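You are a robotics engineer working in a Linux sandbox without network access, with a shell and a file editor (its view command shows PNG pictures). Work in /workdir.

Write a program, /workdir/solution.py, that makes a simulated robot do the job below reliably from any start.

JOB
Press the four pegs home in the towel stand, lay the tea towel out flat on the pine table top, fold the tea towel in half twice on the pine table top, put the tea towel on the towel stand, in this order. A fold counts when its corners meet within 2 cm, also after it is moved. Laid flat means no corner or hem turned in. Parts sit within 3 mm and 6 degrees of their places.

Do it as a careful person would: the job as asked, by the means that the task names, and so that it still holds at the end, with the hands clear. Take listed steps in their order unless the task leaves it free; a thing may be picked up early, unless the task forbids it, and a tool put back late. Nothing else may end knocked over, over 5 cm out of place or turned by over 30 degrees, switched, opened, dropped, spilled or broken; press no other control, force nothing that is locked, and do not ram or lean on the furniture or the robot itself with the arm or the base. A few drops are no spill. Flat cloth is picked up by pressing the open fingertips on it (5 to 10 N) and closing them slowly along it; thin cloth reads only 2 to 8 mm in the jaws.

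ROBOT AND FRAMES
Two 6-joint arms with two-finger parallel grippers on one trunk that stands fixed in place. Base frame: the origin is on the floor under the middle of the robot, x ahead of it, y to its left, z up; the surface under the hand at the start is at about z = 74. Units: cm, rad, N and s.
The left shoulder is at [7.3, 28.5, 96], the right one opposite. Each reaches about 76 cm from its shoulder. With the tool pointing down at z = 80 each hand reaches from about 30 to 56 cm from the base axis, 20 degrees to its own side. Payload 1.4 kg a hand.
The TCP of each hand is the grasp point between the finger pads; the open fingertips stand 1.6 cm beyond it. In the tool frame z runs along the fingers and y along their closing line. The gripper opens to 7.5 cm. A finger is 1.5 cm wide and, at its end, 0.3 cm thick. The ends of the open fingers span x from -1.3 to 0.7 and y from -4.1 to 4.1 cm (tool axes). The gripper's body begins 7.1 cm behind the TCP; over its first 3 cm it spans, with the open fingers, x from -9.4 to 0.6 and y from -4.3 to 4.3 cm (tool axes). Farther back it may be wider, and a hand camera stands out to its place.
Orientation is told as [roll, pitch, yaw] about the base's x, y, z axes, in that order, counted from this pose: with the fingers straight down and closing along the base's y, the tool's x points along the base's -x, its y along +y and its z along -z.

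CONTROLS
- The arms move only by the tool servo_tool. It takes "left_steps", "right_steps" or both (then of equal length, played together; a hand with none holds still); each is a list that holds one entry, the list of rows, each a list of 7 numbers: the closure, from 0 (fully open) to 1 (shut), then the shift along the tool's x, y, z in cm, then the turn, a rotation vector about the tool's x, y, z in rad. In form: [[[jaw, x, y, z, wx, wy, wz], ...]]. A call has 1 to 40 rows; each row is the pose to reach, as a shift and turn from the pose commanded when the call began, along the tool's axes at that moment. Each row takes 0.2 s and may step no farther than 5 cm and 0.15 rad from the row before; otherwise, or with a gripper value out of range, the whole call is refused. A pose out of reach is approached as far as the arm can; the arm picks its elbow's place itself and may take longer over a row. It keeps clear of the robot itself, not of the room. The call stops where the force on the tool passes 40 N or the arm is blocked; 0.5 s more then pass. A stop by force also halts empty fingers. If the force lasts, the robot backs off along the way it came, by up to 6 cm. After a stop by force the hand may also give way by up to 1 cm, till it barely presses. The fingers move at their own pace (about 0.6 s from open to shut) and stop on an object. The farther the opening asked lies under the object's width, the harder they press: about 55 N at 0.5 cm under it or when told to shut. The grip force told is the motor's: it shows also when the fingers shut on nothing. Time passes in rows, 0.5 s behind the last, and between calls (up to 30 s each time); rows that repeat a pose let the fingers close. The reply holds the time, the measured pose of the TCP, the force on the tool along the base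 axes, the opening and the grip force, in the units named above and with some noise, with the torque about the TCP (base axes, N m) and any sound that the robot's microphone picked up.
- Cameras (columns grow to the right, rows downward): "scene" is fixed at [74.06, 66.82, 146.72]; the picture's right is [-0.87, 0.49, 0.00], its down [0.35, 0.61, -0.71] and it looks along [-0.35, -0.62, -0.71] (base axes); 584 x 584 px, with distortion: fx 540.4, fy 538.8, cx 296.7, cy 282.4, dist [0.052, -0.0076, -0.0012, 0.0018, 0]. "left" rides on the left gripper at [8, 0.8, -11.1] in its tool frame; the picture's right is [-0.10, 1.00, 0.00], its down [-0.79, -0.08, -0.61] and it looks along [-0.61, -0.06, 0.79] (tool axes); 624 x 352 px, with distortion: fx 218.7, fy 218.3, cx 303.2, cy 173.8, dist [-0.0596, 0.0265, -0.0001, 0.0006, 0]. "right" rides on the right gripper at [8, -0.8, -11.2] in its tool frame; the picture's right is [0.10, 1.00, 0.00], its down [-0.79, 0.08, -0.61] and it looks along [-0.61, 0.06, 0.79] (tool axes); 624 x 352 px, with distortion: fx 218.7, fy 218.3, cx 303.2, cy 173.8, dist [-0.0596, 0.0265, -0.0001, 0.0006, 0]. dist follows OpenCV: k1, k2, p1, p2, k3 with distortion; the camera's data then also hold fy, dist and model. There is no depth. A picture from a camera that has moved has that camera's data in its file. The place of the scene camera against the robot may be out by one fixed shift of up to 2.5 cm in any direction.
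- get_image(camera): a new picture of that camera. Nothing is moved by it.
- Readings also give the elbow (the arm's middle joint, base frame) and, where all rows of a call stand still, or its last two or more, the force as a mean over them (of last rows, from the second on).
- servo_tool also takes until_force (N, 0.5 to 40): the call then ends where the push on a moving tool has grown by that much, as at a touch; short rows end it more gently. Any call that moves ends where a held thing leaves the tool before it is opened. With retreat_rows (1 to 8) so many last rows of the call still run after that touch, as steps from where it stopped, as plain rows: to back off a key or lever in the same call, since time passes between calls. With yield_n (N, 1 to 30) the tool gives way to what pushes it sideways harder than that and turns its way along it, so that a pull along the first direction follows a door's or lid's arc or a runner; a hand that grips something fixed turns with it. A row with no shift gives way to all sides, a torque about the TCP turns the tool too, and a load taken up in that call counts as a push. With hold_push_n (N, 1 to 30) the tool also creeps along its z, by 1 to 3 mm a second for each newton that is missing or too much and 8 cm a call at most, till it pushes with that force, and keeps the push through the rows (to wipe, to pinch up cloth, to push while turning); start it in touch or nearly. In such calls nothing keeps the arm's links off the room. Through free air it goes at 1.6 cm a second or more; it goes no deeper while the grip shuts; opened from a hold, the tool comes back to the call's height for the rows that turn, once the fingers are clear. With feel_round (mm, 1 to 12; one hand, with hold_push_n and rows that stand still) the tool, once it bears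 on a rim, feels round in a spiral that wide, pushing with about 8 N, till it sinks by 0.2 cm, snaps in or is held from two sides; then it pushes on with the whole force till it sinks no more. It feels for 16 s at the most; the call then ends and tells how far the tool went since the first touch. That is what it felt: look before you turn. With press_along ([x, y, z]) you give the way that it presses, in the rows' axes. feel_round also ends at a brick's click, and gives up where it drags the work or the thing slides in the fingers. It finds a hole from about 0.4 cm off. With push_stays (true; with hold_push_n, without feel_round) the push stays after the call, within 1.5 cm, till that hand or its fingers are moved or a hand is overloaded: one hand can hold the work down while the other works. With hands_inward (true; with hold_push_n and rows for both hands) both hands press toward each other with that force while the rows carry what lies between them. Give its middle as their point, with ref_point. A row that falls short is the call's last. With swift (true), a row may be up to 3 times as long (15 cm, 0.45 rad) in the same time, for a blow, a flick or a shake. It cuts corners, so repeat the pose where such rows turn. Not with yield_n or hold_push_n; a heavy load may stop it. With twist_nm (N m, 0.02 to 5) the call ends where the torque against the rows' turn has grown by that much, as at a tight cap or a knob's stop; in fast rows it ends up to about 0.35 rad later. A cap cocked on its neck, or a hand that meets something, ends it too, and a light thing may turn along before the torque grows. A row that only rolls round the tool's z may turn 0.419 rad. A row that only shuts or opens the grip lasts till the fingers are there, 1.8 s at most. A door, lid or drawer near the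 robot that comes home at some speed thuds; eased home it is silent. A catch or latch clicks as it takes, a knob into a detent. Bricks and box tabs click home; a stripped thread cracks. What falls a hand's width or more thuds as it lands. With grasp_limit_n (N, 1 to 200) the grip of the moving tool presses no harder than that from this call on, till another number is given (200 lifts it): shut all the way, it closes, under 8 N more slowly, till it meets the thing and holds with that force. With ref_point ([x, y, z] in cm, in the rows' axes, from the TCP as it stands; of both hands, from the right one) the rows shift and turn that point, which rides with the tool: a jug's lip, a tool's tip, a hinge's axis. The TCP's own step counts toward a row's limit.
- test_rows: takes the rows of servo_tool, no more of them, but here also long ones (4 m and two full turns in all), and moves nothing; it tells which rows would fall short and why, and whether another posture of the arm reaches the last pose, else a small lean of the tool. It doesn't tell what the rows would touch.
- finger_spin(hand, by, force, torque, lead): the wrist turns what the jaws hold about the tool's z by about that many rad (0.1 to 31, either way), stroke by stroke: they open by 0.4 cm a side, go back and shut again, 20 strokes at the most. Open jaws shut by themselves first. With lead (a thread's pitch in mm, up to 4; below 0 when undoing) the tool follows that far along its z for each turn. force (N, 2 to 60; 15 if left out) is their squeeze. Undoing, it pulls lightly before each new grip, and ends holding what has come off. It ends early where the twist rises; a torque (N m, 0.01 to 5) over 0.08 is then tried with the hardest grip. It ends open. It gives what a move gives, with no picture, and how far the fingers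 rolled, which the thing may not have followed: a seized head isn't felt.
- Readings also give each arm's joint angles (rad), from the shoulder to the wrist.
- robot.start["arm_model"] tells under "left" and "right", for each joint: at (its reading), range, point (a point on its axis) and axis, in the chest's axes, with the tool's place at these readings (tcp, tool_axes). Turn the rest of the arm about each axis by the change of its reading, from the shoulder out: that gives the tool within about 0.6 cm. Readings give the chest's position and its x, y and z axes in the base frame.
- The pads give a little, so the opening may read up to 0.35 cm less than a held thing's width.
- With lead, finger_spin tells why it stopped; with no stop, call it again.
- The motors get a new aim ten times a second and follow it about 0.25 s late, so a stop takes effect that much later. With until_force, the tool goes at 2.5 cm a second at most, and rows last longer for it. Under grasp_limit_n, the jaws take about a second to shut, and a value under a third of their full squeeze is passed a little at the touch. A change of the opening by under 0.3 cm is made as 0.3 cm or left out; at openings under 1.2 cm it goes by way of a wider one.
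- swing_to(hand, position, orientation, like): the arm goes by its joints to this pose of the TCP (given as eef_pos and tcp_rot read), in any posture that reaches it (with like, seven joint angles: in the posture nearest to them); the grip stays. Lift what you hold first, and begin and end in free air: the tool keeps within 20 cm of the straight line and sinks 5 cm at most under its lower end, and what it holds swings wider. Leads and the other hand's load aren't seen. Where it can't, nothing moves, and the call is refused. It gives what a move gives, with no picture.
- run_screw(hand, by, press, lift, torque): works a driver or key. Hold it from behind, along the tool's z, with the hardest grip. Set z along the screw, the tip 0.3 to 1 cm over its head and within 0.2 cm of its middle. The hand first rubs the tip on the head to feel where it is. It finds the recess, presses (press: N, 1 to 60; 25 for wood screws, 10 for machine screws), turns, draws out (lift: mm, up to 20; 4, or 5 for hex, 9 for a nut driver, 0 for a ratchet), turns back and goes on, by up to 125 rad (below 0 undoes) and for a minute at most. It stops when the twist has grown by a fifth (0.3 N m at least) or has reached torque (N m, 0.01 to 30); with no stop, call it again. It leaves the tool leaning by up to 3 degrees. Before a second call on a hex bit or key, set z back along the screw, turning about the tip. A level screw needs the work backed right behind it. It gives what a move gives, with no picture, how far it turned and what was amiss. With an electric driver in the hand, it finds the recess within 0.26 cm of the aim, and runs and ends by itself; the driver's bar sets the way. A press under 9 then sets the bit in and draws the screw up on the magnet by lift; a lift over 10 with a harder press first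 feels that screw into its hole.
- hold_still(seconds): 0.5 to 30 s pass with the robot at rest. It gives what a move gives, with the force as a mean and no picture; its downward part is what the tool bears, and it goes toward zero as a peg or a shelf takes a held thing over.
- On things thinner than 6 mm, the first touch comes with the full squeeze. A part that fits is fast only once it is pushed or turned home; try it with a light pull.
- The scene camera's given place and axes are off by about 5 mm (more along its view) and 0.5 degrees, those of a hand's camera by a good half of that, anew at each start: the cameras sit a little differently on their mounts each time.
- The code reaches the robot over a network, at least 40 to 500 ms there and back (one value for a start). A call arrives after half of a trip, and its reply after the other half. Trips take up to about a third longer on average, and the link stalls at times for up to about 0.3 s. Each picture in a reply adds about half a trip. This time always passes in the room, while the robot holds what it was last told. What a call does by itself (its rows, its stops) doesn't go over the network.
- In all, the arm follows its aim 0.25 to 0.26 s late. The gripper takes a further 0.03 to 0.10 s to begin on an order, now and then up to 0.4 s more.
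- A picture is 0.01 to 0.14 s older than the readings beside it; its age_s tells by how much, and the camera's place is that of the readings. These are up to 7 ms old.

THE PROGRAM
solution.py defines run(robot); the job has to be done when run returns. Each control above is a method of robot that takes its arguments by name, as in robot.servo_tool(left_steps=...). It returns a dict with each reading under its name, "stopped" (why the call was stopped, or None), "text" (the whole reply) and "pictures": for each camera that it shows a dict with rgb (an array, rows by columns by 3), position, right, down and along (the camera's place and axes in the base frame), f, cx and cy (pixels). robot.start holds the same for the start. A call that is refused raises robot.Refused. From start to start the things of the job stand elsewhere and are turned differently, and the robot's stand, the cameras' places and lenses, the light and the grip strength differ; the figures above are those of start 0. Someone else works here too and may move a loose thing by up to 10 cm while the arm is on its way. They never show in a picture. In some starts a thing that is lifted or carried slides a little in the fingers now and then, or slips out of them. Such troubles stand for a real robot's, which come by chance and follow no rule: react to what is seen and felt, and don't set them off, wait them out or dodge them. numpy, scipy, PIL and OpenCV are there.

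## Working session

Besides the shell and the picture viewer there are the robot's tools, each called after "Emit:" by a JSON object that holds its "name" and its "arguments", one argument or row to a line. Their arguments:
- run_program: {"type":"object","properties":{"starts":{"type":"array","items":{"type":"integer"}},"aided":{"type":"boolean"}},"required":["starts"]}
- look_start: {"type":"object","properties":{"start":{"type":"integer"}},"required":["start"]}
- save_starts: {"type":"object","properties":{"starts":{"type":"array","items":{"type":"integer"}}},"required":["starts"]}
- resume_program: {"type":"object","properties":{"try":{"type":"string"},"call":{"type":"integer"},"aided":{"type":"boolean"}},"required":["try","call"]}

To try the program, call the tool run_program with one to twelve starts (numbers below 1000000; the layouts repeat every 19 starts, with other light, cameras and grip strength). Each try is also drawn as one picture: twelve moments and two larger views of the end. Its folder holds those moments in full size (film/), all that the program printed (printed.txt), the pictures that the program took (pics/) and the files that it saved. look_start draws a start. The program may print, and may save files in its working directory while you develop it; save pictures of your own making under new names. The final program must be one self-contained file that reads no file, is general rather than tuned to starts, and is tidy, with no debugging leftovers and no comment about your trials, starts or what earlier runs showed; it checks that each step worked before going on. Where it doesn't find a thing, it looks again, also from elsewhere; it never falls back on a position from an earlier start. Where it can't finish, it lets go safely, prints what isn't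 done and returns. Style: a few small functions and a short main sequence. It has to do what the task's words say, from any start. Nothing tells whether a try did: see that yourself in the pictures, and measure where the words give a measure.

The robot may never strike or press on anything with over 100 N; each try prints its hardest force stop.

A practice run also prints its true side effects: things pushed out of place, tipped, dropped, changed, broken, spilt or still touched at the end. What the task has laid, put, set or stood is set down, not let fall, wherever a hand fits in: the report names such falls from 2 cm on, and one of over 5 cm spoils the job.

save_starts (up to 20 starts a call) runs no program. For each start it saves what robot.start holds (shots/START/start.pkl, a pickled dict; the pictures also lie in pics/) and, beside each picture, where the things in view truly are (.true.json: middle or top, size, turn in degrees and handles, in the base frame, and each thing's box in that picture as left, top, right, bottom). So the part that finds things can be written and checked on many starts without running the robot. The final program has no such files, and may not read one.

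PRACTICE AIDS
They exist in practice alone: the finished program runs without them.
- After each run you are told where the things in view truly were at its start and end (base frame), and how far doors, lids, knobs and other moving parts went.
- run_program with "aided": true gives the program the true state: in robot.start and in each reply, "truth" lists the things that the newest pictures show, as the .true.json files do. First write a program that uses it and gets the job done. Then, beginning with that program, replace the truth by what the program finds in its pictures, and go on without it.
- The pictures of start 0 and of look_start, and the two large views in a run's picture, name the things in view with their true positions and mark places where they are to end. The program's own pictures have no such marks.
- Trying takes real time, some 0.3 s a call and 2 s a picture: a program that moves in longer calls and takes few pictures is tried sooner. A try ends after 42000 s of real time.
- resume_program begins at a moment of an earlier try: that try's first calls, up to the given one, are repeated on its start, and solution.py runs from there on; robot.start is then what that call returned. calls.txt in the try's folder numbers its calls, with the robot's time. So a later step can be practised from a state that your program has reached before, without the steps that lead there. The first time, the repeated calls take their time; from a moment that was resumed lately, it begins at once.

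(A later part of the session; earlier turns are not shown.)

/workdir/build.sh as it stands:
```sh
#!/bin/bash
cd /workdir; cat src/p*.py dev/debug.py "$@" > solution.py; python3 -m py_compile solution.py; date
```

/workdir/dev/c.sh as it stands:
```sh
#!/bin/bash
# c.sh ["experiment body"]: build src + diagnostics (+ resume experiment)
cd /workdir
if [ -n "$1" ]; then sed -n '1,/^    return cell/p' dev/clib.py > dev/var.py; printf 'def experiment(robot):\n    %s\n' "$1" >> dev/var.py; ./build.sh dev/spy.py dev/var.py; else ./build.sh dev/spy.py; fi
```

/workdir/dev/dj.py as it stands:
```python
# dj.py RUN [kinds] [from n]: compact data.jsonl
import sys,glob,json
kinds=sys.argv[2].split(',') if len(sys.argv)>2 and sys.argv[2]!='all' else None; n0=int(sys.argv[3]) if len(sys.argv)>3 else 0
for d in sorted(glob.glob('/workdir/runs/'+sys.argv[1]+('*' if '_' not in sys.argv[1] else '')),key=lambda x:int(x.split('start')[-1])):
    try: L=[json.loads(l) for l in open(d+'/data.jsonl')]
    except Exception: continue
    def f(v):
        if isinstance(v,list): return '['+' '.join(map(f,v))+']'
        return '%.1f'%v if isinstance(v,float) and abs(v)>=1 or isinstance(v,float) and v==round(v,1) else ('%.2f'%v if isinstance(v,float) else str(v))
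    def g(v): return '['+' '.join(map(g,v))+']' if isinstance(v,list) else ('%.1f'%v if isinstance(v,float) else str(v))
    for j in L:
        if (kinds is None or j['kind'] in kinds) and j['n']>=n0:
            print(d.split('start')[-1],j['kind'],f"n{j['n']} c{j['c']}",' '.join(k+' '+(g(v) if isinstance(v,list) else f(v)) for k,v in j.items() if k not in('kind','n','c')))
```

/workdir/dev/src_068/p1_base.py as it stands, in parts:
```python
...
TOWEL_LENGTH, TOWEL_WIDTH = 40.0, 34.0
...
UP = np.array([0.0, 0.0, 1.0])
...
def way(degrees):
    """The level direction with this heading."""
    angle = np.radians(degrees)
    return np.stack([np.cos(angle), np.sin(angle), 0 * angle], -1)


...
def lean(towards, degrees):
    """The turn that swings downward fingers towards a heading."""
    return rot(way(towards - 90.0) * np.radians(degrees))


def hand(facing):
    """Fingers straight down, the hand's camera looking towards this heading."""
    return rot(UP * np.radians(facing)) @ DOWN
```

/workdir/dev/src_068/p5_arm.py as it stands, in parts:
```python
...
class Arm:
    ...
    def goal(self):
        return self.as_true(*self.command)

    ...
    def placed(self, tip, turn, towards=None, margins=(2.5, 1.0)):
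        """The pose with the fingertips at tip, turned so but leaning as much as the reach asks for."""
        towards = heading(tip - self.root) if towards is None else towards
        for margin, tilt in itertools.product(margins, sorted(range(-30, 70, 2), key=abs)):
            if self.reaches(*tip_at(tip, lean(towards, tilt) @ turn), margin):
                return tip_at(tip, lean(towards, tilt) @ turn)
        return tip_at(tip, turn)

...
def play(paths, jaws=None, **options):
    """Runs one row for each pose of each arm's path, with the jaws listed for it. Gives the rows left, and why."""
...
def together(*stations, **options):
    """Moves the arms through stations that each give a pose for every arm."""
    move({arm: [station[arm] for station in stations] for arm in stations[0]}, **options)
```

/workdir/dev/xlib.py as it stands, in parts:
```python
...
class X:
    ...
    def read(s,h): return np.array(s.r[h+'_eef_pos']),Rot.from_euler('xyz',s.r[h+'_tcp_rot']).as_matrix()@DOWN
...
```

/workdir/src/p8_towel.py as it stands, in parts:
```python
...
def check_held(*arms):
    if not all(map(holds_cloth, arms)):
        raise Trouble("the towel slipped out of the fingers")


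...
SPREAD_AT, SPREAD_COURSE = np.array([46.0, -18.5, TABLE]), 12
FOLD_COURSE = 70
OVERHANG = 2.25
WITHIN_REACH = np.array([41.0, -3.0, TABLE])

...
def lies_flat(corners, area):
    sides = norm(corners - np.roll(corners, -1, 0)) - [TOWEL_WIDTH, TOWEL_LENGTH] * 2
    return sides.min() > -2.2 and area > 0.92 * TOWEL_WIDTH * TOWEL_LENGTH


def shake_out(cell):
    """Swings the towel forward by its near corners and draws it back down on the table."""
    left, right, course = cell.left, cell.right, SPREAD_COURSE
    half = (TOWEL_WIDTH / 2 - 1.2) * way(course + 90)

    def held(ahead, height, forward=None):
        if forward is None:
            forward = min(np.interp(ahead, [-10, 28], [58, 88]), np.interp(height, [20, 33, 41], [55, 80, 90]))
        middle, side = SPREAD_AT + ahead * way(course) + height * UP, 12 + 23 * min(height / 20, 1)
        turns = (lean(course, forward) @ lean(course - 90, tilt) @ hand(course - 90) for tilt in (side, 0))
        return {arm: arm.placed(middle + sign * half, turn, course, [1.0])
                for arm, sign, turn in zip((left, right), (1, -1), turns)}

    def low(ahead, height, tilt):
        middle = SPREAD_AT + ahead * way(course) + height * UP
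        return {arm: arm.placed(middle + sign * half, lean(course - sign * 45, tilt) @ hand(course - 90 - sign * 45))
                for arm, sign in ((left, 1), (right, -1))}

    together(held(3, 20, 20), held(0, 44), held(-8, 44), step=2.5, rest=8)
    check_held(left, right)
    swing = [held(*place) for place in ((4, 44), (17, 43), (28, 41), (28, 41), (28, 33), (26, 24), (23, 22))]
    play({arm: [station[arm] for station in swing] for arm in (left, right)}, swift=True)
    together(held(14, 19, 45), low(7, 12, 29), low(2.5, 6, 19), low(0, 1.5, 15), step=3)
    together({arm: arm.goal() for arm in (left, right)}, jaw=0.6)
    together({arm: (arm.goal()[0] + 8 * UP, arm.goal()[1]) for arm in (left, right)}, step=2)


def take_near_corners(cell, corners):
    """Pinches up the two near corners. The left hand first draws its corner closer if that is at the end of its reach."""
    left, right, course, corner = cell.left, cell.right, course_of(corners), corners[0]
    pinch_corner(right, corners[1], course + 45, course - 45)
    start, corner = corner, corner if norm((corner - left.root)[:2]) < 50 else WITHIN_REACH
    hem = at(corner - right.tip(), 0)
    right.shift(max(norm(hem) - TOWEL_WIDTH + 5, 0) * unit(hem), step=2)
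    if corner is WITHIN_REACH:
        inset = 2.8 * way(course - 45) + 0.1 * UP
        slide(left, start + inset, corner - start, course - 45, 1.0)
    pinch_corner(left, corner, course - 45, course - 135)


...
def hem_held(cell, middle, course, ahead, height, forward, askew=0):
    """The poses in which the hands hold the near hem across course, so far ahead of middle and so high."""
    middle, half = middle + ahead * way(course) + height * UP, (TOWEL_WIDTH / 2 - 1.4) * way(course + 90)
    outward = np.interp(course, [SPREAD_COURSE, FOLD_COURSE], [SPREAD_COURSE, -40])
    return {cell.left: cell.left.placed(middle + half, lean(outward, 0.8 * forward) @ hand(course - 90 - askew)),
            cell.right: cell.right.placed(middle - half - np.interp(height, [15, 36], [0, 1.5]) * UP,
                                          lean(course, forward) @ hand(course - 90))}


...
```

```bash
cd /workdir
python3 - <<'E'
p='src/p8_towel.py'; s=open(p).read()
a=s.index('def shake_out'); b=s.index('def take_near_corners')
s=s[:a]+'''def shake_out(cell):
    """Swings the towel back and forth by its near corners, throws it out and draws it back down on the table."""
    left, right, course = cell.left, cell.right, SPREAD_COURSE

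    def held(ahead, height, forward=None):
        if forward is None:
            forward = min(np.interp(ahead, [-10, 28], [58, 88]), np.interp(height, [20, 33, 41], [55, 80, 90]))
        middle, side = SPREAD_AT + ahead * way(course) + height * UP, 12 + 23 * min(height / 20, 1)
        turns = (lean(course, forward) @ lean(course - 90, tilt) @ hand(course - 90) for tilt in (side, 0))
        return {arm: arm.placed(middle + sign * (HEM_HALF - 0.5) * way(course + 90), turn, course, [1.0])
                for arm, sign, turn in zip((left, right), (1, -1), turns)}

    def low(ahead, height, tilt):
        middle = SPREAD_AT + ahead * way(course) + height * UP
        return {arm: arm.placed(middle + sign * HEM_HALF * way(course + 90),
                                lean(course - sign * 45, tilt) @ hand(course - 90 - sign * 45))
                for arm, sign in ((left, 1), (right, -1))}

    together(held(3, 20, 20), held(0, 44), held(16.3, 44.7), step=3.5, rest=8)
    check_held(left, right)
    swing = [held(*place) for place in ((4.3, 44.7), (-7.7, 44.7), (4.6, 40), (17, 38.8), (29.3, 41.3), (28.9, 35.6),
                                        (26.6, 27.1), (20.6, 18.4), (18.6, 15.4))]
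    play({arm: [station[arm] for station in swing] for arm in (left, right)}, swift=True)
    together(held(14, 15.4, 45), low(7, 12, 29), low(2.5, 6, 19), low(0, 1.5, 15), step=3)
    together({arm: arm.goal() for arm in (left, right)}, jaw=0.6)
    together({arm: (arm.goal()[0] + 8 * UP, arm.goal()[1]) for arm in (left, right)}, step=2)


'''+s[b:]
s=s.replace("FOLD_COURSE = 70\n","FOLD_COURSE = 70\nHEM_HALF = TOWEL_WIDTH / 2 - 1.35\n")
s=s.replace("height * UP, (TOWEL_WIDTH / 2 - 1.4) * way(course + 90)","height * UP, (HEM_HALF - 0.4) * way(course + 90)")
s=s.replace("sides.min() > -2.2","sides.min() > -2.0")
open(p,'w').write(s)
E
dev/c.sh
```

```text
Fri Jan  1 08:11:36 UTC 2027
```

Emit:
{"name": "run_program", "arguments": {
  "starts": [0,1,2,3,4,5,6,7,8,9,10,11],
  "aided": true
}}

```text
start 0: the program ran to its end; ended at 239 s after 173 calls; force stops 0; side effects: ts peg2 on the floor; picture: runs/088_start0/film.png
truly, at the start (base frame, cm): towel stand middle [47.8, 27.0, 74.8], turned -93.0 degrees; pine peg middle [35.9, -19.9, 77.4], turned -88.0 degrees; pine peg middle [36.2, -25.0, 77.4], turned -88.0 degrees; pine peg middle [36.4, -30.2, 77.4], turned -88.0 degrees; pine peg middle [36.6, -35.4, 77.4], turned -88.0 degrees; tea towel middle [58.4, -30.1, 75.2], its own corners [[44.1, -16.2, 74.1], [46.0, -40.5, 74.1], [71.2, -42.8, 74.1], [70.9, -19.5, 74.1]], 48% lying open; pine table top top [69.5, 40.0, 74.0], turned -90.0 degrees; towel stand top [47.8, 27.0, 75.7], turned -93.0 degrees; peg tray middle [36.3, -27.6, 74.6], turned -88.0 degrees
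truly, at the end (base frame, cm): towel stand middle [47.8, 27.1, 74.8], turned -93.0 degrees; pine peg middle [59.3, 14.1, 77.5], turned -38.0 degrees; pine peg middle [42.1, -2.5, 74.9], turned -49.0 degrees; pine peg middle [37.4, -6.5, 74.9], turned -51.0 degrees; tea towel middle [58.4, -30.1, 75.2], its own corners [[44.1, -16.2, 74.1], [46.0, -40.5, 74.1], [71.2, -42.8, 74.1], [70.9, -19.5, 74.1]], 48% lying open; pine table top top [69.5, 40.0, 74.0], turned -90.0 degrees; towel stand top [47.8, 27.1, 75.7], turned -93.0 degrees; peg tray middle [36.3, -27.7, 74.6], turned -88.0 degrees
<run_path>.Trouble: the peg is not in the fingers
real s 279

start 1: the program ran to its end; ended at 381 s after 244 calls; force stops 0; side effects: tea towel is still touched; picture: runs/088_start1/film.png
truly, at the start (base frame, cm): towel stand middle [51.6, 34.0, 74.8], turned -111.0 degrees; pine peg middle [37.6, -23.8, 77.4], turned -94.0 degrees; pine peg middle [37.2, -29.0, 77.4], turned -94.0 degrees; pine peg middle [36.9, -34.2, 77.4], turned -94.0 degrees; pine peg middle [36.5, -39.4, 77.4], turned -94.0 degrees; tea towel middle [58.4, -30.1, 75.2], its own corners [[44.1, -16.2, 74.1], [46.0, -40.5, 74.1], [71.2, -42.8, 74.1], [70.9, -19.5, 74.1]], 48% lying open; pine table top top [69.5, 40.0, 74.0], turned -90.0 degrees; towel stand top [51.6, 34.0, 75.7], turned -111.0 degrees; peg tray middle [37.1, -31.6, 74.6], turned -94.0 degrees
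truly, at the end (base frame, cm): towel stand middle [51.3, 33.9, 74.8], turned -111.0 degrees; pine peg middle [67.1, 41.0, 77.5], turned -9.0 degrees; pine peg middle [58.4, 18.2, 77.5], turned -27.0 degrees; pine peg middle [44.2, 49.6, 77.5], turned 26.0 degrees; tea towel middle [60.0, -12.8, 75.7], its own corners [[62.7, -3.9, 74.1], [61.9, -5.8, 87.7], [52.8, -22.1, 75.5], [56.9, -18.6, 74.1]], 39% lying open; pine table top top [69.5, 40.0, 74.0], turned -90.0 degrees; towel stand top [51.3, 33.9, 75.7], turned -111.0 degrees; peg tray middle [37.1, -31.6, 74.6], turned -94.0 degrees
<run_path>.Trouble: the towel slipped out of the fingers
real s 840

start 2: the program ran to its end; ended at 668 s after 424 calls; force stops 0; side effects: none; picture: runs/088_start2/film.png
truly, at the start (base frame, cm): towel stand middle [49.7, 41.4, 74.8], turned -82.0 degrees; pine peg middle [37.3, -19.6, 77.4], turned -95.0 degrees; pine peg middle [36.9, -24.8, 77.4], turned -95.0 degrees; pine peg middle [36.5, -30.0, 77.4], turned -95.0 degrees; pine peg middle [36.0, -35.2, 77.4], turned -95.0 degrees; tea towel middle [58.4, -30.1, 75.2], its own corners [[44.1, -16.2, 74.1], [46.0, -40.5, 74.1], [71.2, -42.8, 74.1], [70.9, -19.5, 74.1]], 48% lying open; pine table top top [69.5, 40.0, 74.0], turned -90.0 degrees; towel stand top [49.7, 41.4, 75.7], turned -82.0 degrees; peg tray middle [36.7, -27.4, 74.6], turned -95.0 degrees
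truly, at the end (base frame, cm): towel stand middle [49.7, 41.4, 74.8], turned -82.0 degrees; pine peg middle [35.9, 51.9, 77.5], turned 8.0 degrees; pine peg middle [63.4, 30.9, 77.5], turned -20.0 degrees; pine peg middle [60.1, 55.1, 77.5], turned 10.0 degrees; pine peg middle [39.2, 27.7, 77.5], turned -7.0 degrees; tea towel middle [58.9, 42.4, 76.9], its own corners [[39.2, 38.5, 77.3], [70.7, 38.1, 76.2], [57.7, 26.5, 75.6], [54.5, 45.6, 75.8]], 31% lying open; pine table top top [69.5, 40.0, 74.0], turned -90.0 degrees; towel stand top [49.7, 41.4, 75.7], turned -82.0 degrees; peg tray middle [36.7, -27.4, 74.6], turned -94.0 degrees
real s 1643

start 3: the program ran to its end; ended at 585 s after 400 calls; force stops 0; side effects: none; picture: runs/088_start3/film.png
truly, at the start (base frame, cm): towel stand middle [51.1, 34.1, 74.8], turned -65.0 degrees; pine peg middle [35.9, -23.3, 77.4], turned -89.0 degrees; pine peg middle [36.0, -28.5, 77.4], turned -89.0 degrees; pine peg middle [36.1, -33.7, 77.4], turned -89.0 degrees; pine peg middle [36.2, -38.9, 77.4], turned -89.0 degrees; tea towel middle [58.4, -30.0, 75.2], its own corners [[44.1, -16.1, 74.1], [46.0, -40.4, 74.1], [71.2, -42.7, 74.1], [70.9, -19.5, 74.1]], 48% lying open; pine table top top [69.5, 40.0, 74.0], turned -90.0 degrees; towel stand top [51.1, 34.1, 75.7], turned -65.0 degrees; peg tray middle [36.1, -31.1, 74.6], turned -89.0 degrees
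truly, at the end (base frame, cm): towel stand middle [51.0, 34.1, 74.8], turned -65.0 degrees; pine peg middle [67.2, 28.2, 77.5], turned -20.0 degrees; pine peg middle [57.0, 50.4, 77.5], turned 11.0 degrees; pine peg middle [45.1, 17.9, 77.5], turned -16.0 degrees; pine peg middle [34.8, 40.1, 77.5], turned 29.0 degrees; tea towel middle [38.8, 0.0, 74.6], its own corners [[32.4, -10.9, 74.4], [27.4, -2.5, 73.5], [27.3, -6.6, 73.9], [30.1, -8.2, 74.2]], 31% lying open; pine table top top [69.5, 40.0, 74.0], turned -90.0 degrees; towel stand top [51.0, 34.1, 75.7], turned -65.0 degrees; peg tray middle [36.1, -31.1, 74.6], turned -89.0 degrees
<run_path>.Trouble: a corner of the towel is not to be seen
real s 1522

start 4: the program ran to its end; ended at 398 s after 262 calls; force stops 0; side effects: tea towel is still touched; picture: runs/088_start4/film.png
truly, at the start (base frame, cm): towel stand middle [52.1, 24.2, 74.8], turned -116.0 degrees; pine peg middle [36.4, -20.9, 77.4], turned -86.0 degrees; pine peg middle [36.8, -26.1, 77.4], turned -86.0 degrees; pine peg middle [37.2, -31.3, 77.4], turned -86.0 degrees; pine peg middle [37.5, -36.5, 77.4], turned -86.0 degrees; tea towel middle [58.4, -30.1, 75.2], its own corners [[44.1, -16.2, 74.1], [46.0, -40.5, 74.1], [71.2, -42.8, 74.1], [70.9, -19.5, 74.1]], 48% lying open; pine table top top [69.5, 40.0, 74.0], turned -90.0 degrees; towel stand top [52.1, 24.2, 75.7], turned -116.0 degrees; peg tray middle [37.0, -28.7, 74.6], turned -86.0 degrees
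truly, at the end (base frame, cm): towel stand middle [51.7, 24.2, 74.8], turned -116.0 degrees; pine peg middle [46.0, 40.5, 77.5], turned -1.0 degrees; pine peg middle [68.1, 29.9, 77.5], turned -13.0 degrees; pine peg middle [57.4, 7.9, 77.5], turned -10.0 degrees; pine peg middle [35.5, 18.5, 77.5], turned -11.0 degrees; tea towel middle [49.9, -2.2, 76.8], its own corners [[36.4, 4.7, 86.8], [64.3, -6.3, 87.0], [61.5, -20.5, 74.1], [29.5, -9.2, 74.1]], 60% lying open; pine table top top [69.5, 40.0, 74.0], turned -90.0 degrees; towel stand top [51.7, 24.2, 75.7], turned -116.0 degrees; peg tray middle [37.0, -28.7, 74.6], turned -86.0 degrees
<run_path>.Trouble: the towel's lower half does not come to lie straight
real s 997

start 5: the program ran to its end; ended at 462 s after 315 calls; force stops 0; side effects: none; picture: runs/088_start5/film.png
truly, at the start (base frame, cm): towel stand middle [49.5, 34.2, 74.8], turned -69.0 degrees; pine peg middle [38.3, -23.5, 77.4], turned -93.0 degrees; pine peg middle [38.0, -28.7, 77.4], turned -93.0 degrees; pine peg middle [37.7, -33.9, 77.4], turned -93.0 degrees; pine peg middle [37.4, -39.1, 77.4], turned -93.0 degrees; tea towel middle [58.4, -30.1, 75.2], its own corners [[44.1, -16.2, 74.1], [46.0, -40.5, 74.1], [71.2, -42.8, 74.1], [70.9, -19.5, 74.1]], 48% lying open; pine table top top [69.5, 40.0, 74.0], turned -90.0 degrees; towel stand top [49.5, 34.2, 75.7], turned -69.0 degrees; peg tray middle [37.8, -31.3, 74.6], turned -93.0 degrees
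truly, at the end (base frame, cm): towel stand middle [49.3, 34.2, 74.8], turned -69.0 degrees; pine peg middle [65.0, 27.1, 77.5], turned -24.0 degrees; pine peg middle [56.4, 50.0, 77.5], turned 6.0 degrees; pine peg middle [42.2, 18.5, 77.5], turned -23.0 degrees; pine peg middle [33.6, 41.4, 77.5], turned 36.0 degrees; tea towel middle [45.8, -4.9, 74.2], its own corners [[26.8, -8.7, 74.0], [58.5, -19.0, 75.1], [58.2, -19.6, 74.1], [26.6, -7.5, 72.8]], 53% lying open; pine table top top [69.5, 40.0, 74.0], turned -90.0 degrees; towel stand top [49.3, 34.2, 75.7], turned -69.0 degrees; peg tray middle [37.9, -31.3, 74.6], turned -93.0 degrees
<run_path>.Trouble: right hand out of reach, approached as far as the arm can: row 1 (row 1: the arm would meet the robot's body; short by 1.1 cm and 
real s 1073

start 6: the program ran to its end; ended at 504 s after 314 calls; force stops 0; side effects: none; picture: runs/088_start6/film.png
truly, at the start (base frame, cm): towel stand middle [50.0, 33.9, 74.8], turned -97.0 degrees; pine peg middle [35.8, -19.5, 77.4], turned -89.0 degrees; pine peg middle [35.9, -24.7, 77.4], turned -89.0 degrees; pine peg middle [36.0, -29.9, 77.4], turned -89.0 degrees; pine peg middle [36.0, -35.1, 77.4], turned -89.0 degrees; tea towel middle [58.4, -30.1, 75.2], its own corners [[44.1, -16.2, 74.1], [46.0, -40.5, 74.1], [71.2, -42.8, 74.1], [70.9, -19.5, 74.1]], 48% lying open; pine table top top [69.5, 40.0, 74.0], turned -90.0 degrees; towel stand top [50.0, 33.9, 75.7], turned -97.0 degrees; peg tray middle [35.9, -27.3, 74.6], turned -89.0 degrees
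truly, at the end (base frame, cm): towel stand middle [49.8, 33.8, 74.8], turned -96.0 degrees; pine peg middle [39.1, 47.3, 77.5], turned 4.0 degrees; pine peg middle [63.4, 44.6, 77.5], turned -2.0 degrees; pine peg middle [60.6, 20.3, 77.5], turned -18.0 degrees; pine peg middle [36.3, 23.1, 77.5], turned -3.0 degrees; tea towel middle [45.9, -5.6, 74.2], its own corners [[26.9, -10.1, 74.1], [58.9, -18.9, 75.3], [58.2, -20.2, 74.1], [26.7, -8.3, 72.6]], 52% lying open; pine table top top [69.5, 40.0, 74.0], turned -90.0 degrees; towel stand top [49.8, 33.8, 75.7], turned -96.0 degrees; peg tray middle [35.9, -27.3, 74.6], turned -89.0 degrees
<run_path>.Trouble: right hand out of reach, approached as far as the arm can: row 1 (row 1: the arm would meet the robot's body; short by 1.3 cm and 
real s 1108

start 7: the program ran to its end; ended at 606 s after 406 calls; force stops 0; side effects: none; picture: runs/088_start7/film.png
truly, at the start (base frame, cm): towel stand middle [48.9, 41.0, 74.8], turned -74.0 degrees; pine peg middle [37.4, -23.5, 77.4], turned -94.0 degrees; pine peg middle [37.1, -28.7, 77.4], turned -94.0 degrees; pine peg middle [36.8, -33.9, 77.4], turned -94.0 degrees; pine peg middle [36.5, -39.1, 77.4], turned -94.0 degrees; tea towel middle [58.4, -30.1, 75.2], its own corners [[44.1, -16.2, 74.1], [46.0, -40.5, 74.1], [71.2, -42.8, 74.1], [70.9, -19.5, 74.1]], 48% lying open; pine table top top [69.5, 40.0, 74.0], turned -90.0 degrees; towel stand top [48.9, 41.0, 75.7], turned -74.0 degrees; peg tray middle [37.0, -31.3, 74.6], turned -94.0 degrees
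truly, at the end (base frame, cm): towel stand middle [48.8, 41.0, 74.8], turned -74.0 degrees; pine peg middle [40.5, 25.9, 77.5], turned -29.0 degrees; pine peg middle [64.0, 32.7, 77.5], turned -11.0 degrees; pine peg middle [57.1, 56.1, 77.5], turned 24.0 degrees; pine peg middle [33.7, 49.3, 77.5], turned 43.0 degrees; tea towel middle [48.5, 43.3, 76.4], its own corners [[38.2, 37.6, 76.4], [37.6, 38.4, 75.8], [37.4, 37.1, 75.8], [37.5, 38.5, 76.1]], 27% lying open; pine table top top [69.5, 40.0, 74.0], turned -90.0 degrees; towel stand top [48.8, 41.0, 75.7], turned -74.0 degrees; peg tray middle [37.0, -31.3, 74.6], turned -94.0 degrees
real s 1603

start 8: the program ran to its end; ended at 430 s after 326 calls; force stops 0; side effects: tea towel is still touched; picture: runs/088_start8/film.png
truly, at the start (base frame, cm): towel stand middle [50.2, 30.3, 74.8], turned -72.0 degrees; pine peg middle [37.4, -20.1, 77.4], turned -91.0 degrees; pine peg middle [37.3, -25.3, 77.4], turned -91.0 degrees; pine peg middle [37.3, -30.5, 77.4], turned -91.0 degrees; pine peg middle [37.2, -35.7, 77.4], turned -91.0 degrees; tea towel middle [58.4, -30.1, 75.2], its own corners [[44.1, -16.2, 74.1], [46.0, -40.5, 74.1], [71.2, -42.8, 74.1], [70.9, -19.5, 74.1]], 48% lying open; pine table top top [69.5, 40.0, 74.0], turned -90.0 degrees; towel stand top [50.2, 30.3, 75.7], turned -72.0 degrees; peg tray middle [37.3, -27.9, 74.6], turned -91.0 degrees
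truly, at the end (base frame, cm): towel stand middle [50.0, 30.3, 74.8], turned -72.0 degrees; pine peg middle [57.9, 45.6, 77.5], turned -6.0 degrees; pine peg middle [65.3, 22.4, 77.5], turned -25.0 degrees; pine peg middle [42.1, 14.9, 77.5], turned -31.0 degrees; pine peg middle [34.7, 38.1, 77.5], turned 25.0 degrees; tea towel middle [46.3, -5.1, 74.4], its own corners [[30.3, -9.3, 78.8], [59.2, -18.7, 75.2], [59.1, -19.3, 74.1], [29.4, -7.6, 79.1]], 51% lying open; pine table top top [69.5, 40.0, 74.0], turned -90.0 degrees; towel stand top [50.0, 30.3, 75.7], turned -72.0 degrees; peg tray middle [37.3, -27.9, 74.6], turned -91.0 degrees
<run_path>.Trouble: left hand out of reach, approached as far as the arm can: row 1 (row 1: the arm would meet the other arm; short by 2.2 cm and 0.01
real s 1019

start 9: the program ran to its end; ended at 429 s after 314 calls; force stops 0; side effects: none; picture: runs/088_start9/film.png
truly, at the start (base frame, cm): towel stand middle [50.0, 35.6, 74.8], turned -95.0 degrees; pine peg middle [37.8, -24.1, 77.4], turned -89.0 degrees; pine peg middle [37.9, -29.3, 77.4], turned -89.0 degrees; pine peg middle [38.0, -34.5, 77.4], turned -89.0 degrees; pine peg middle [38.1, -39.7, 77.4], turned -89.0 degrees; tea towel middle [58.4, -30.1, 75.2], its own corners [[44.1, -16.2, 74.1], [46.0, -40.5, 74.1], [71.2, -42.8, 74.1], [70.9, -19.5, 74.1]], 48% lying open; pine table top top [69.5, 40.0, 74.0], turned -90.0 degrees; towel stand top [50.0, 35.6, 75.7], turned -95.0 degrees; peg tray middle [37.9, -31.9, 74.6], turned -89.0 degrees
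truly, at the end (base frame, cm): towel stand middle [50.0, 35.6, 74.8], turned -95.0 degrees; pine peg middle [63.2, 46.7, 77.5], turned -3.0 degrees; pine peg middle [61.0, 22.4, 77.5], turned -18.0 degrees; pine peg middle [38.9, 48.9, 77.5], turned 38.0 degrees; pine peg middle [36.7, 24.6, 77.5], turned 1.0 degrees; tea towel middle [45.7, -3.7, 74.2], its own corners [[26.7, -7.3, 73.6], [58.7, -17.1, 74.9], [58.6, -18.3, 74.1], [26.6, -7.1, 73.0]], 53% lying open; pine table top top [69.5, 40.0, 74.0], turned -90.0 degrees; towel stand top [50.0, 35.6, 75.7], turned -95.0 degrees; peg tray middle [37.9, -32.0, 74.6], turned -89.0 degrees
<run_path>.Trouble: right hand out of reach, approached as far as the arm can: row 1 (row 1: the arm would meet the robot's body; short by 1.1 cm and 
real s 1007

start 10: the program ran to its end; ended at 399 s after 291 calls; force stops 0; side effects: none; picture: runs/088_start10/film.png
truly, at the start (base frame, cm): towel stand middle [51.4, 29.5, 74.8], turned -75.0 degrees; pine peg middle [36.8, -19.6, 77.4], turned -87.0 degrees; pine peg middle [37.1, -24.8, 77.4], turned -87.0 degrees; pine peg middle [37.3, -30.0, 77.4], turned -87.0 degrees; pine peg middle [37.6, -35.2, 77.4], turned -87.0 degrees; tea towel middle [58.4, -30.1, 75.2], its own corners [[44.1, -16.2, 74.1], [46.0, -40.5, 74.1], [71.2, -42.8, 74.1], [70.9, -19.5, 74.1]], 48% lying open; pine table top top [69.5, 40.0, 74.0], turned -90.0 degrees; towel stand top [51.4, 29.5, 75.7], turned -75.0 degrees; peg tray middle [37.2, -27.4, 74.6], turned -87.0 degrees
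truly, at the end (base frame, cm): towel stand middle [51.4, 29.5, 74.8], turned -75.0 degrees; pine peg middle [60.0, 44.5, 77.5], turned -3.0 degrees; pine peg middle [66.4, 20.9, 77.5], turned -24.0 degrees; pine peg middle [42.9, 14.5, 77.5], turned -31.0 degrees; pine peg middle [36.4, 38.0, 77.5], turned 24.0 degrees; tea towel middle [64.2, -15.9, 74.1], its own corners [[41.3, -2.5, 74.3], [47.6, -34.2, 74.1], [86.1, -29.5, 74.1], [80.5, 3.8, 74.1]], 100% lying open; pine table top top [69.5, 40.0, 74.0], turned -90.0 degrees; towel stand top [51.4, 29.5, 75.7], turned -75.0 degrees; peg tray middle [37.2, -27.4, 74.6], turned -87.0 degrees
<run_path>.Trouble: the towel does not lie flat
real s 943

start 11: the program ran to its end; ended at 353 s after 217 calls; force stops 0; side effects: tea towel is still touched; picture: runs/088_start11/film.png
truly, at the start (base frame, cm): towel stand middle [51.5, 37.4, 74.8], turned -100.0 degrees; pine peg middle [36.8, -21.0, 77.4], turned -94.0 degrees; pine peg middle [36.4, -26.2, 77.4], turned -94.0 degrees; pine peg middle [36.1, -31.4, 77.4], turned -94.0 degrees; pine peg middle [35.8, -36.5, 77.4], turned -94.0 degrees; tea towel middle [58.4, -30.1, 75.2], its own corners [[44.1, -16.2, 74.1], [46.0, -40.5, 74.1], [71.2, -42.8, 74.1], [70.9, -19.5, 74.1]], 48% lying open; pine table top top [69.5, 40.0, 74.0], turned -90.0 degrees; towel stand top [51.5, 37.4, 75.7], turned -100.0 degrees; peg tray middle [36.3, -28.8, 74.6], turned -94.0 degrees
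truly, at the end (base frame, cm): towel stand middle [51.1, 37.3, 74.8], turned -100.0 degrees; pine peg middle [65.3, 47.2, 77.5], turned -7.0 degrees; pine peg middle [61.0, 23.1, 77.5], turned -17.0 degrees; pine peg middle [36.9, 27.4, 77.5], turned 2.0 degrees; tea towel middle [57.4, -1.5, 91.1], its own corners [[57.9, -0.2, 118.2], [55.7, -1.8, 86.2], [48.9, -10.9, 74.1], [52.1, 2.2, 80.4]], 12% lying open; pine table top top [69.5, 40.0, 74.0], turned -90.0 degrees
<run_path>.Trouble: the towel slipped out of the fingers
real s 641
```

```bash
cd /workdir; python3 dev/dj.py 088 flat,fold1,iron1,fold2,iron2,end | cut -c1-260
```

```text
1 flat n79 c221 ok True seen [34.4 39.7 33.5 39.9] area 0.98 open 1.0 top 1.0 sides [33.4 39.9 33.9 39.7] z [0.9 0.2 0.1 0.1]
2 flat n79 c226 ok True seen [34.0 39.8 33.6 39.5] area 0.98 open 1.0 top 1.3 sides [33.3 39.9 33.8 39.5] z [1.3 0.1 0.1 0.1]
2 fold1 n98 c279 AD [-2.5 -2.6 0.4] BC [1.1 -1.2 0.8] D [29.1 -7.7 0.1] course 71.1
2 iron1 n101 c299 AD [-2.7 -2.8 0.5] BC [1.1 -1.2 0.8] top 1.6 rimz [0.9 0.1 0.8 0.1]
2 fold2 n121 c368 miss [[1.8 -8.9 3.5] [1.6 -10.7 1.5] [-1.6 10.7 -1.5] [13.1 8.8 3.1]] worst 22.7 S [28.0 -0.7 -1.4] course 3.8 rim [[30.3 -11.3] [45.3 -11.8] [44.7 18.4] [25.7 9.9]]
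2 iron2 n124 c378 at [[-12.9 -15.4 3.8] [-12.9 -17.0 3.0] [0.0 0.0 0.0] [9.0 -11.8 4.6]] w0 22.7 w1 22.6 top 4.1
2 iron1 n136 c422 AD [-14.9 8.0 1.5] BC [17.1 -3.4 0.6] top 7.0 rimz [1.6 2.2 1.8 3.3]
2 end n137 c424 miss [[-16.0 3.6 1.1] [15.2 -1.2 -0.0] [0.7 -10.9 -0.6] [0.2 8.5 -0.4]] worst 31.5 centre [8.9 0.6 1.2] open 0.31
3 flat n77 c220 ok False seen [31.6 39.4 33.7 39.3] area 0.96 open 1.0 top 1.6 sides [32.9 40.0 34.0 39.0] z [1.6 0.1 0.1 0.1]
3 flat n87 c247 ok True seen [32.4 39.7 33.5 39.3] area 0.97 open 1.0 top 0.7 sides [33.0 39.9 33.9 39.5] z [0.6 0.3 0.1 0.1]
3 fold1 n106 c301 AD [-1.4 -2.1 0.7] BC [1.2 -0.7 0.8] D [30.1 -9.7 0.1] course 70.8
3 iron1 n109 c321 AD [-1.6 -2.1 0.6] BC [1.3 -0.7 0.8] top 1.6 rimz [0.1 0.1 0.1 0.1]
3 fold2 n129 c393 miss [[5.6 -5.9 0.7] [-0.1 2.0 -0.2] [0.1 -2.0 0.2] [3.0 -3.4 0.5]] worst 9.8 S [27.4 -4.5 -0.3] course -4.9 rim [[44.6 -12.9] [48.3 8.1] [33.9 13.4] [27.3 -6.6]]
4 flat n76 c218 ok True seen [33.0 39.5 33.8 39.7] area 0.97 open 1.0 top 0.7 sides [33.3 39.9 34.0 39.6] z [0.3 0.1 0.1 0.1]
5 flat n78 c228 ok True seen [33.2 38.5 33.4 39.5] area 0.97 open 1.0 top 1.3 sides [33.2 39.7 34.0 39.3] z [1.3 0.4 0.1 0.1]
5 fold1 n97 c276 AD [-0.8 -1.2 1.1] BC [0.8 -0.1 1.0] D [29.2 -7.6 0.1] course 71.0
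5 iron1 n100 c296 AD [-1.0 -1.0 0.3] BC [0.6 0.0 1.0] top 1.6 rimz [0.1 0.1 1.4 0.1]
6 flat n78 c222 ok True seen [32.8 38.8 33.8 39.2] area 0.96 open 1.0 top 1.0 sides [33.1 40.0 33.9 39.4] z [0.8 0.4 0.1 0.1]
6 fold1 n97 c274 AD [-1.4 -1.4 0.8] BC [1.4 -0.4 1.2] D [29.1 -8.2 0.1] course 71.0
6 iron1 n100 c294 AD [-1.4 -1.2 0.5] BC [1.4 -0.3 1.2] top 1.7 rimz [0.1 0.1 0.1 0.6]
7 flat n77 c225 ok True seen [32.5 39.4 33.3 39.4] area 0.96 open 1.0 top 1.3 sides [33.2 40.0 33.9 39.4] z [1.3 0.1 0.1 0.1]
7 fold1 n94 c271 AD [-0.7 -1.5 0.9] BC [2.0 -0.6 0.9] D [27.3 -7.9 -0.3] course 69.7
7 iron1 n97 c291 AD [-0.9 -1.4 0.7] BC [2.1 -0.6 0.9] top 1.9 rimz [0.1 1.6 1.3 -0.3]
7 fold2 n115 c350 miss [[0.5 -0.3 0.7] [0.0 0.7 0.0] [-0.0 -0.7 0.0] [-0.1 0.5 0.3]] worst 1.4 S [28.0 -6.0 -0.1] course -15.3 rim [[43.5 -12.1] [47.6 8.6] [32.8 12.2] [27.8 -6.6]]
7 iron2 n118 c360 at [[0.5 -0.1 0.9] [1.0 0.9 -0.1] [0.0 0.0 0.0] [0.8 0.9 0.4]] w0 1.4 w1 1.5 top 4.0
7 iron2 n130 c404 at [[0.9 0.3 0.6] [0.6 1.2 0.0] [0.0 0.0 0.0] [0.5 1.3 0.3]] w0 1.3 w1 1.4 top 5.2
7 end n131 c406 miss [[0.4 -0.4 0.4] [0.1 0.5 -0.2] [-0.5 -0.7 -0.2] [0.0 0.6 0.1]] worst 1.4 centre [-0.7 2.0 0.7] open 0.27
8 flat n78 c223 ok True seen [32.1 38.4 33.7 39.5] area 0.96 open 1.0 top 1.4 sides [33.1 39.7 34.0 39.3] z [1.4 0.5 0.1 0.1]
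8 fold1 n95 c273 AD [-0.9 -1.8 0.3] BC [0.5 0.1 1.1] D [29.8 -7.8 0.1] course 72.2
8 iron1 n98 c293 AD [-1.0 -1.6 0.3] BC [0.5 0.1 1.1] top 1.6 rimz [0.1 0.1 1.3 0.1]
9 flat n79 c224 ok True seen [32.3 39.6 33.6 38.3] area 0.94 open 0.99 top 1.4 sides [32.3 39.9 33.9 38.5] z [1.1 0.5 0.1 0.1]
9 fold1 n98 c274 AD [0.3 -0.3 0.4] BC [1.0 0.2 0.8] D [28.9 -6.9 0.1] course 70.1
9 iron1 n101 c294 AD [-0.1 -0.3 0.3] BC [1.2 0.3 0.8] top 1.8 rimz [0.1 0.1 1.2 0.1]
10 flat n82 c231 ok False seen [32.6 37.8 33.4 39.5] area 0.97 open 1.0 top 1.3 sides [32.5 38.7 33.9 39.4] z [0.8 0.1 0.1 0.1]
10 flat n93 c261 ok False seen [32.7 37.5 33.3 39.0] area 0.95 open 1.0 top 1.2 sides [31.8 39.0 34.0 39.2] z [1.2 0.1 0.1 0.1]
10 flat n104 c291 ok False seen [32.1 37.5 33.2 39.5] area 0.97 open 1.0 top 1.2 sides [32.3 38.8 33.8 39.7] z [0.3 0.1 0.1 0.1]
```

```bash
cd /workdir; grep -v "   fit" runs/088_start0/log.txt | cut -c1-250 | head -70
```

```text
  24.5 c14 p6 shifts [0.04, -0.11, 0.06, -0.17, -0.09, 0.09, -0.22, 0.61, 0.05, 0.53, -0.1, 0.43]
  24.5 c14 p6 calibration [47.95, 27.18, -3.3] [[0.05, -0.31, 0.13], [-0.93, -2.46, 2.96], [0.42, -0.44, -2.52]] [0.77, 0.44, -0.97] 6.46 [4, 4, 4, 4, 2] [47.8, 27.0, 74.8]
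  39.8 c26 p10 carried 1.64 [true [39.8, -4.5, 80.2] tilt 0 inhand [0.1, -0.2, 1.2] tohole ]
  57.9 c40 p15 held [0.97, -0.39, 3.86] 24 [true [39.5, -4.5, 80.4] tilt 1 inhand [0.6, 0.4, 0.7] tohole ]
  65.2 c46 p18 peck [-0.04, -0.11, 0.0] foot [0.44, -0.04, -0.38] hole [0.4, -0.15, -0.38] land [-0.38, 0.22, -0.38] 1.67 [true [59.4, 14.2, 78.6] tilt 1 inhand [0.1, 0.3, 0.6] tohole [-0.01, -0.07]]
  67.4 c47 p18   !! servo_tool snap None
  68.9 c48 p18 press 13 -1.24 -0.97
  68.9 c48 p18 home [0.41, -0.15, -1.35]
  72.1 c51 p19 DONE [true [59.3, 14.1, 77.5] tilt 0 inhand [1.1, -0.5, 7.1] tohole [0.09, 0.13]]
  89.3 c64 p23 carried 1.65 [true [39.8, -4.4, 80.0] tilt 0 inhand [0.2, -0.2, 1.3] tohole ]
  97.4 c69 p24 RETRY the peg did not stay upright
 121.0 c88 p29 carried 1.65 [true [40.2, -4.2, 83.0] tilt 2 inhand [-0.0, -0.2, 1.1] tohole ]
 124.4 c90 p29   !! servo_tool thud, thud None
 132.8 c96 p32 RETRY the peg is no longer where it was
 160.9 c117 p38 carried 1.64 [true [40.0, -4.3, 80.1] tilt 1 inhand [-0.2, -0.2, 1.3] tohole ]
 179.4 c131 p43 held [2.12, -0.06, 3.5] 24 [true [37.4, -6.5, 74.9] tilt 90 inhand [2.3, -1.4, 6.0] tohole ]
 179.4 c131 p43 RETRY the peg is not in the fingers
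 206.6 c150 p48 RETRY the peg is not in the fingers
 232.7 c169 p53 RETRY the peg is not in the fingers
 238.6 c173 p53 Traceback (most recent call last):
  File "solution.py", line 1231, in run
    (experiment if 'experiment' in globals() else _run)(Spy(robot))
    ~~~~~~~~~~~~~~~~~~~~~~~~~~~~~~~~~~~~~~~~~~~~~~~~~~~^^^^^^^^^^^^
  File "solution.py", line 1190, in run
    press_pegs(cell)
    ~~~~~~~~~~^^^^^^
  File "solution.py", line 795, in press_pegs
    foot = fetch_peg(cell) if foot is None else foot
           ~~~~~~~~~^^^^^^
  File "solution.py", line 699, in fetch_peg
    stand_peg(right, drop, 5)
    ~~~~~~~~~^^^^^^^^^^^^^^^^
  File "solution.py", line 669, in stand_peg
    arm.move(carrying(arm, drop, RELAY + 3 * UP, tilt))
             ~~~~~~~~^^^^^^^^^^^^^^^^^^^^^^^^^^^^^^^^^
  File "solution.py", line 662, in carrying
    raise Trouble("the peg is not in the fingers")
<run_path>.Trouble: the peg is not in the fingers
```

```bash
cd /workdir; for s in 1 11 4 8 5; do echo == $s; grep -E "width|!!|Trouble|RETRY|span" runs/088_start$s/log.txt | grep -v snap | cut -c1-220 | tail -12; done
```

```text
== 1
 367.4 c241 p87   !! servo_tool None stopped in row 9 (left hand): the held thing left the tool; the commanded pose is now the measured one
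    raise Trouble("the towel slipped out of the fingers")
<run_path>.Trouble: the towel slipped out of the fingers
== 11
 347.7 c216 p76   !! servo_tool None stopped in row 11 (right hand): the held thing left the tool; the commanded pose is now the measured one
    raise Trouble("the towel slipped out of the fingers")
<run_path>.Trouble: the towel slipped out of the fingers
== 4
    raise Trouble("the towel's lower half does not come to lie straight")
<run_path>.Trouble: the towel's lower half does not come to lie straight
== 8
 342.7 c254 p88   !! right hand out of reach, approached as far as the arm can row 1 (row 1: the arm can't take that pose from this posture; short by 0.7 cm and 0.0 rad)
 343.5 c255 p88   !! right hand out of reach, approached as far as the arm can row 1 (row 1: the arm is stretched; short by 1.7 cm and 0.035 rad)
 427.6 c323 p104   !! left hand out of reach, approached as far as the arm can row 2 (row 2: the arm would meet the other arm; short by 2.0 cm and 0.035 rad)
 428.4 c324 p104   !! left hand out of reach, approached as far as the arm can row 1 (row 1: the arm would meet the other arm; short by 2.2 cm and 0.035 rad)
 429.2 c325 p104   !! left hand out of reach, approached as far as the arm can row 1 (row 1: the arm would meet the other arm; short by 2.1 cm and 0.017 rad)
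 430.0 c326 p104   !! left hand out of reach, approached as far as the arm can row 1 (row 1: the arm would meet the other arm; short by 2.2 cm and 0.017 rad)
    raise Trouble(why)
<run_path>.Trouble: left hand out of reach, approached as far as the arm can: row 1 (row 1: the arm would meet the other arm; short by 2.2 cm and 0.017 rad)
== 5
 459.7 c311 p103   !! servo_tool None stopped in row 5 (right hand): the arm was blocked (arm near the robot's body); the commanded pose is now the measured one
 460.6 c312 p103   !! right hand out of reach, approached as far as the arm can row 1 (row 1: the arm would meet the robot's body; short by 1.0 cm and 0.087 rad)
 461.4 c313 p103   !! right hand out of reach, approached as far as the arm can row 1 (row 1: the arm would meet the robot's body; short by 1.1 cm and 0.087 rad)
    raise Trouble(why)
<run_path>.Trouble: right hand out of reach, approached as far as the arm can: row 1 (row 1: the arm would meet the robot's body; short by 1.1 cm and 0.087 rad)
```

```bash
cd /workdir; cat dev/stack.py dev/sh.py dev/dv.py; python3 dev/stack.py "088_start0 23,24,25,29 420 fit"
```

```text
import cv2,numpy as np,sys,subprocess,shlex
ims=[]
for a in sys.argv[1:]:
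    a=shlex.split(a); s='sh'
    if a[0] in ('top','near','zoom','cv'): s=a.pop(0)
    if subprocess.run(['python3',f'/workdir/dev/{s}.py']+a,stderr=subprocess.DEVNULL).returncode==0: ims.append(cv2.imread('/workdir/view/a.png'))
ims=ims or [np.zeros((20,20,3),np.uint8)]
W=max(i.shape[1] for i in ims); cv2.imwrite('/workdir/view/a.png',np.vstack([np.pad(i,((0,0),(0,W-i.shape[1]),(0,0))) for i in ims]))
# sh.py RUN n,n,a-b [size] [fit|hand|full|table] [cols]
exec(open('/workdir/dev/dv.py').read())
r=sys.argv[1]; ns=[]
for p in sys.argv[2].split(','): a=list(map(int,p.split('-'))); ns+=range(a[0],a[-1]+1)
size=int(sys.argv[3]) if len(sys.argv)>3 else 200; mode=sys.argv[4] if len(sys.argv)>4 else 'fit'
try: F=pickle.load(open(rundir(r)+'/fits.pk','rb'))
except Exception: F=[]
T=[]
for n in [n for n in ns if glob.glob(f"{rundir(r)}/v{n:03d}_*")]:
    v=saved(r,n); f=[x for x in F if x[0]==n]; lab=v.name[:5]+' '+' '.join('%.2f'%x[2] for x in f[-2:]); uv=[x[1] for x in f[-4:]]
    if mode in ('hand','table','tip','full') and v.truth: uv=uv+[v.project(np.array(t['own_corners'])) for t in v.truth if t['name']=='tea towel']
    if mode=='tip' and 'scene' not in v.name:
        p,Rr=v.pose; uv=uv+[v.project(p+np.array([[x,y*v.width/2,1.6] for x in (-1.3,0.7) for y in (-1,1)])@Rr.T)]
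    if 'scene' in v.name:
        P=v.project(np.array([[x,y,z] for x in (32,82) for y in ((-44,8) if mode!='full' else (-44,55)) for z in (74,84)],float)); P=np.clip(P,0,584); box=(*((P.min(0)+P.max(0))/2),(P.max(0)-P.min(0)).max()/2)
    else: box=(303,176,312) if mode=='full' else (303,150,150) if mode=='table' else (310,120,45) if mode=='tip' else (310,130,80)
    T.append(tile2(v,uv[-1:] if mode=='fit' else uv,lab,size,None if mode=='fit' and f else box))
show(T,int(sys.argv[5]) if len(sys.argv)>5 else min(len(T),1200//size))
import sys,glob,pickle,time
for f in sorted(glob.glob('/workdir/src/p*.py')): exec(compile(open(f).read(),f,'exec'))
np.set_printoptions(precision=2,suppress=True,linewidth=200)
def tile(view,outs,label='',size=200,pad=25):
    uv=np.concatenate([view.project(o) for o in outs]); c=(uv.min(0)+uv.max(0))/2; r=max((uv.max(0)-uv.min(0)).max()/2+pad,20); k=size/(2*r)
    M=np.array([[k,0,size/2-k*c[0]],[0,k,size/2-k*c[1]]]); im=cv2.warpAffine(view.rgb.astype(np.uint8),M,(size,size),flags=cv2.INTER_CUBIC)
    for p in uv: cv2.circle(im,tuple(np.round((M@np.r_[p,1])*16).astype(int).tolist()),12,(0,255,0),-1,cv2.LINE_AA,4)
    cv2.putText(im,label,(3,13),0,0.42,(0,90,255),1,cv2.LINE_AA); return im
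def show(T,n=6,name='a'):
    T=list(T)
    while len(T)%n: T.append(T[0]*0)
    cv2.imwrite(f'/workdir/view/{name}.png',np.vstack([np.hstack(T[i:i+n]) for i in range(0,len(T),n)])[...,::-1])
import json
def shot(s):
    d=pickle.load(open(f'/workdir/shots/{s}/start.pkl','rb')); t=json.load(open(f'/workdir/shots/{s}/pics/000_scene.true.json'))['things']; return d,t
LAST={}
def note(v,o,m,x): LAST.update(v=v,o=o,m=m,x=x)
def rundir(r): return sorted(glob.glob('/workdir/runs/'+r+'*'))[-1] if '_' not in r else '/workdir/runs/'+r
def saved(r,n):
    f=glob.glob(f'{rundir(r)}/v{n:03d}_*.pkl')[0]; v=View.__new__(View); v.__dict__.update(pickle.load(open(f,'rb'))); v.rgb=v.rgb.astype(np.float32); v.name=f.split('/')[-1][1:-4]; return v
def tile2(v,uvs,label,size,box=None,pad=20):
    uv=np.concatenate(uvs) if uvs else np.zeros((0,2))
    if box is None: c=(uv.min(0)+uv.max(0))/2; r=max((uv.max(0)-uv.min(0)).max()/2+pad,20)
    else: c=np.array(box[:2]); r=box[2]
    k=size/(2*r); M=np.array([[k,0,size/2-k*c[0]],[0,k,size/2-k*c[1]]]); im=cv2.warpAffine(v.rgb.astype(np.uint8),M,(size,size),flags=cv2.INTER_CUBIC)
    for p in uv: cv2.circle(im,tuple(np.round((M@np.r_[p,1])*16).astype(int).tolist()),10,(0,255,0),-1,cv2.LINE_AA,4)
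    cv2.putText(im,label,(3,13),0,0.42,(0,90,255),1,cv2.LINE_AA); return im
```

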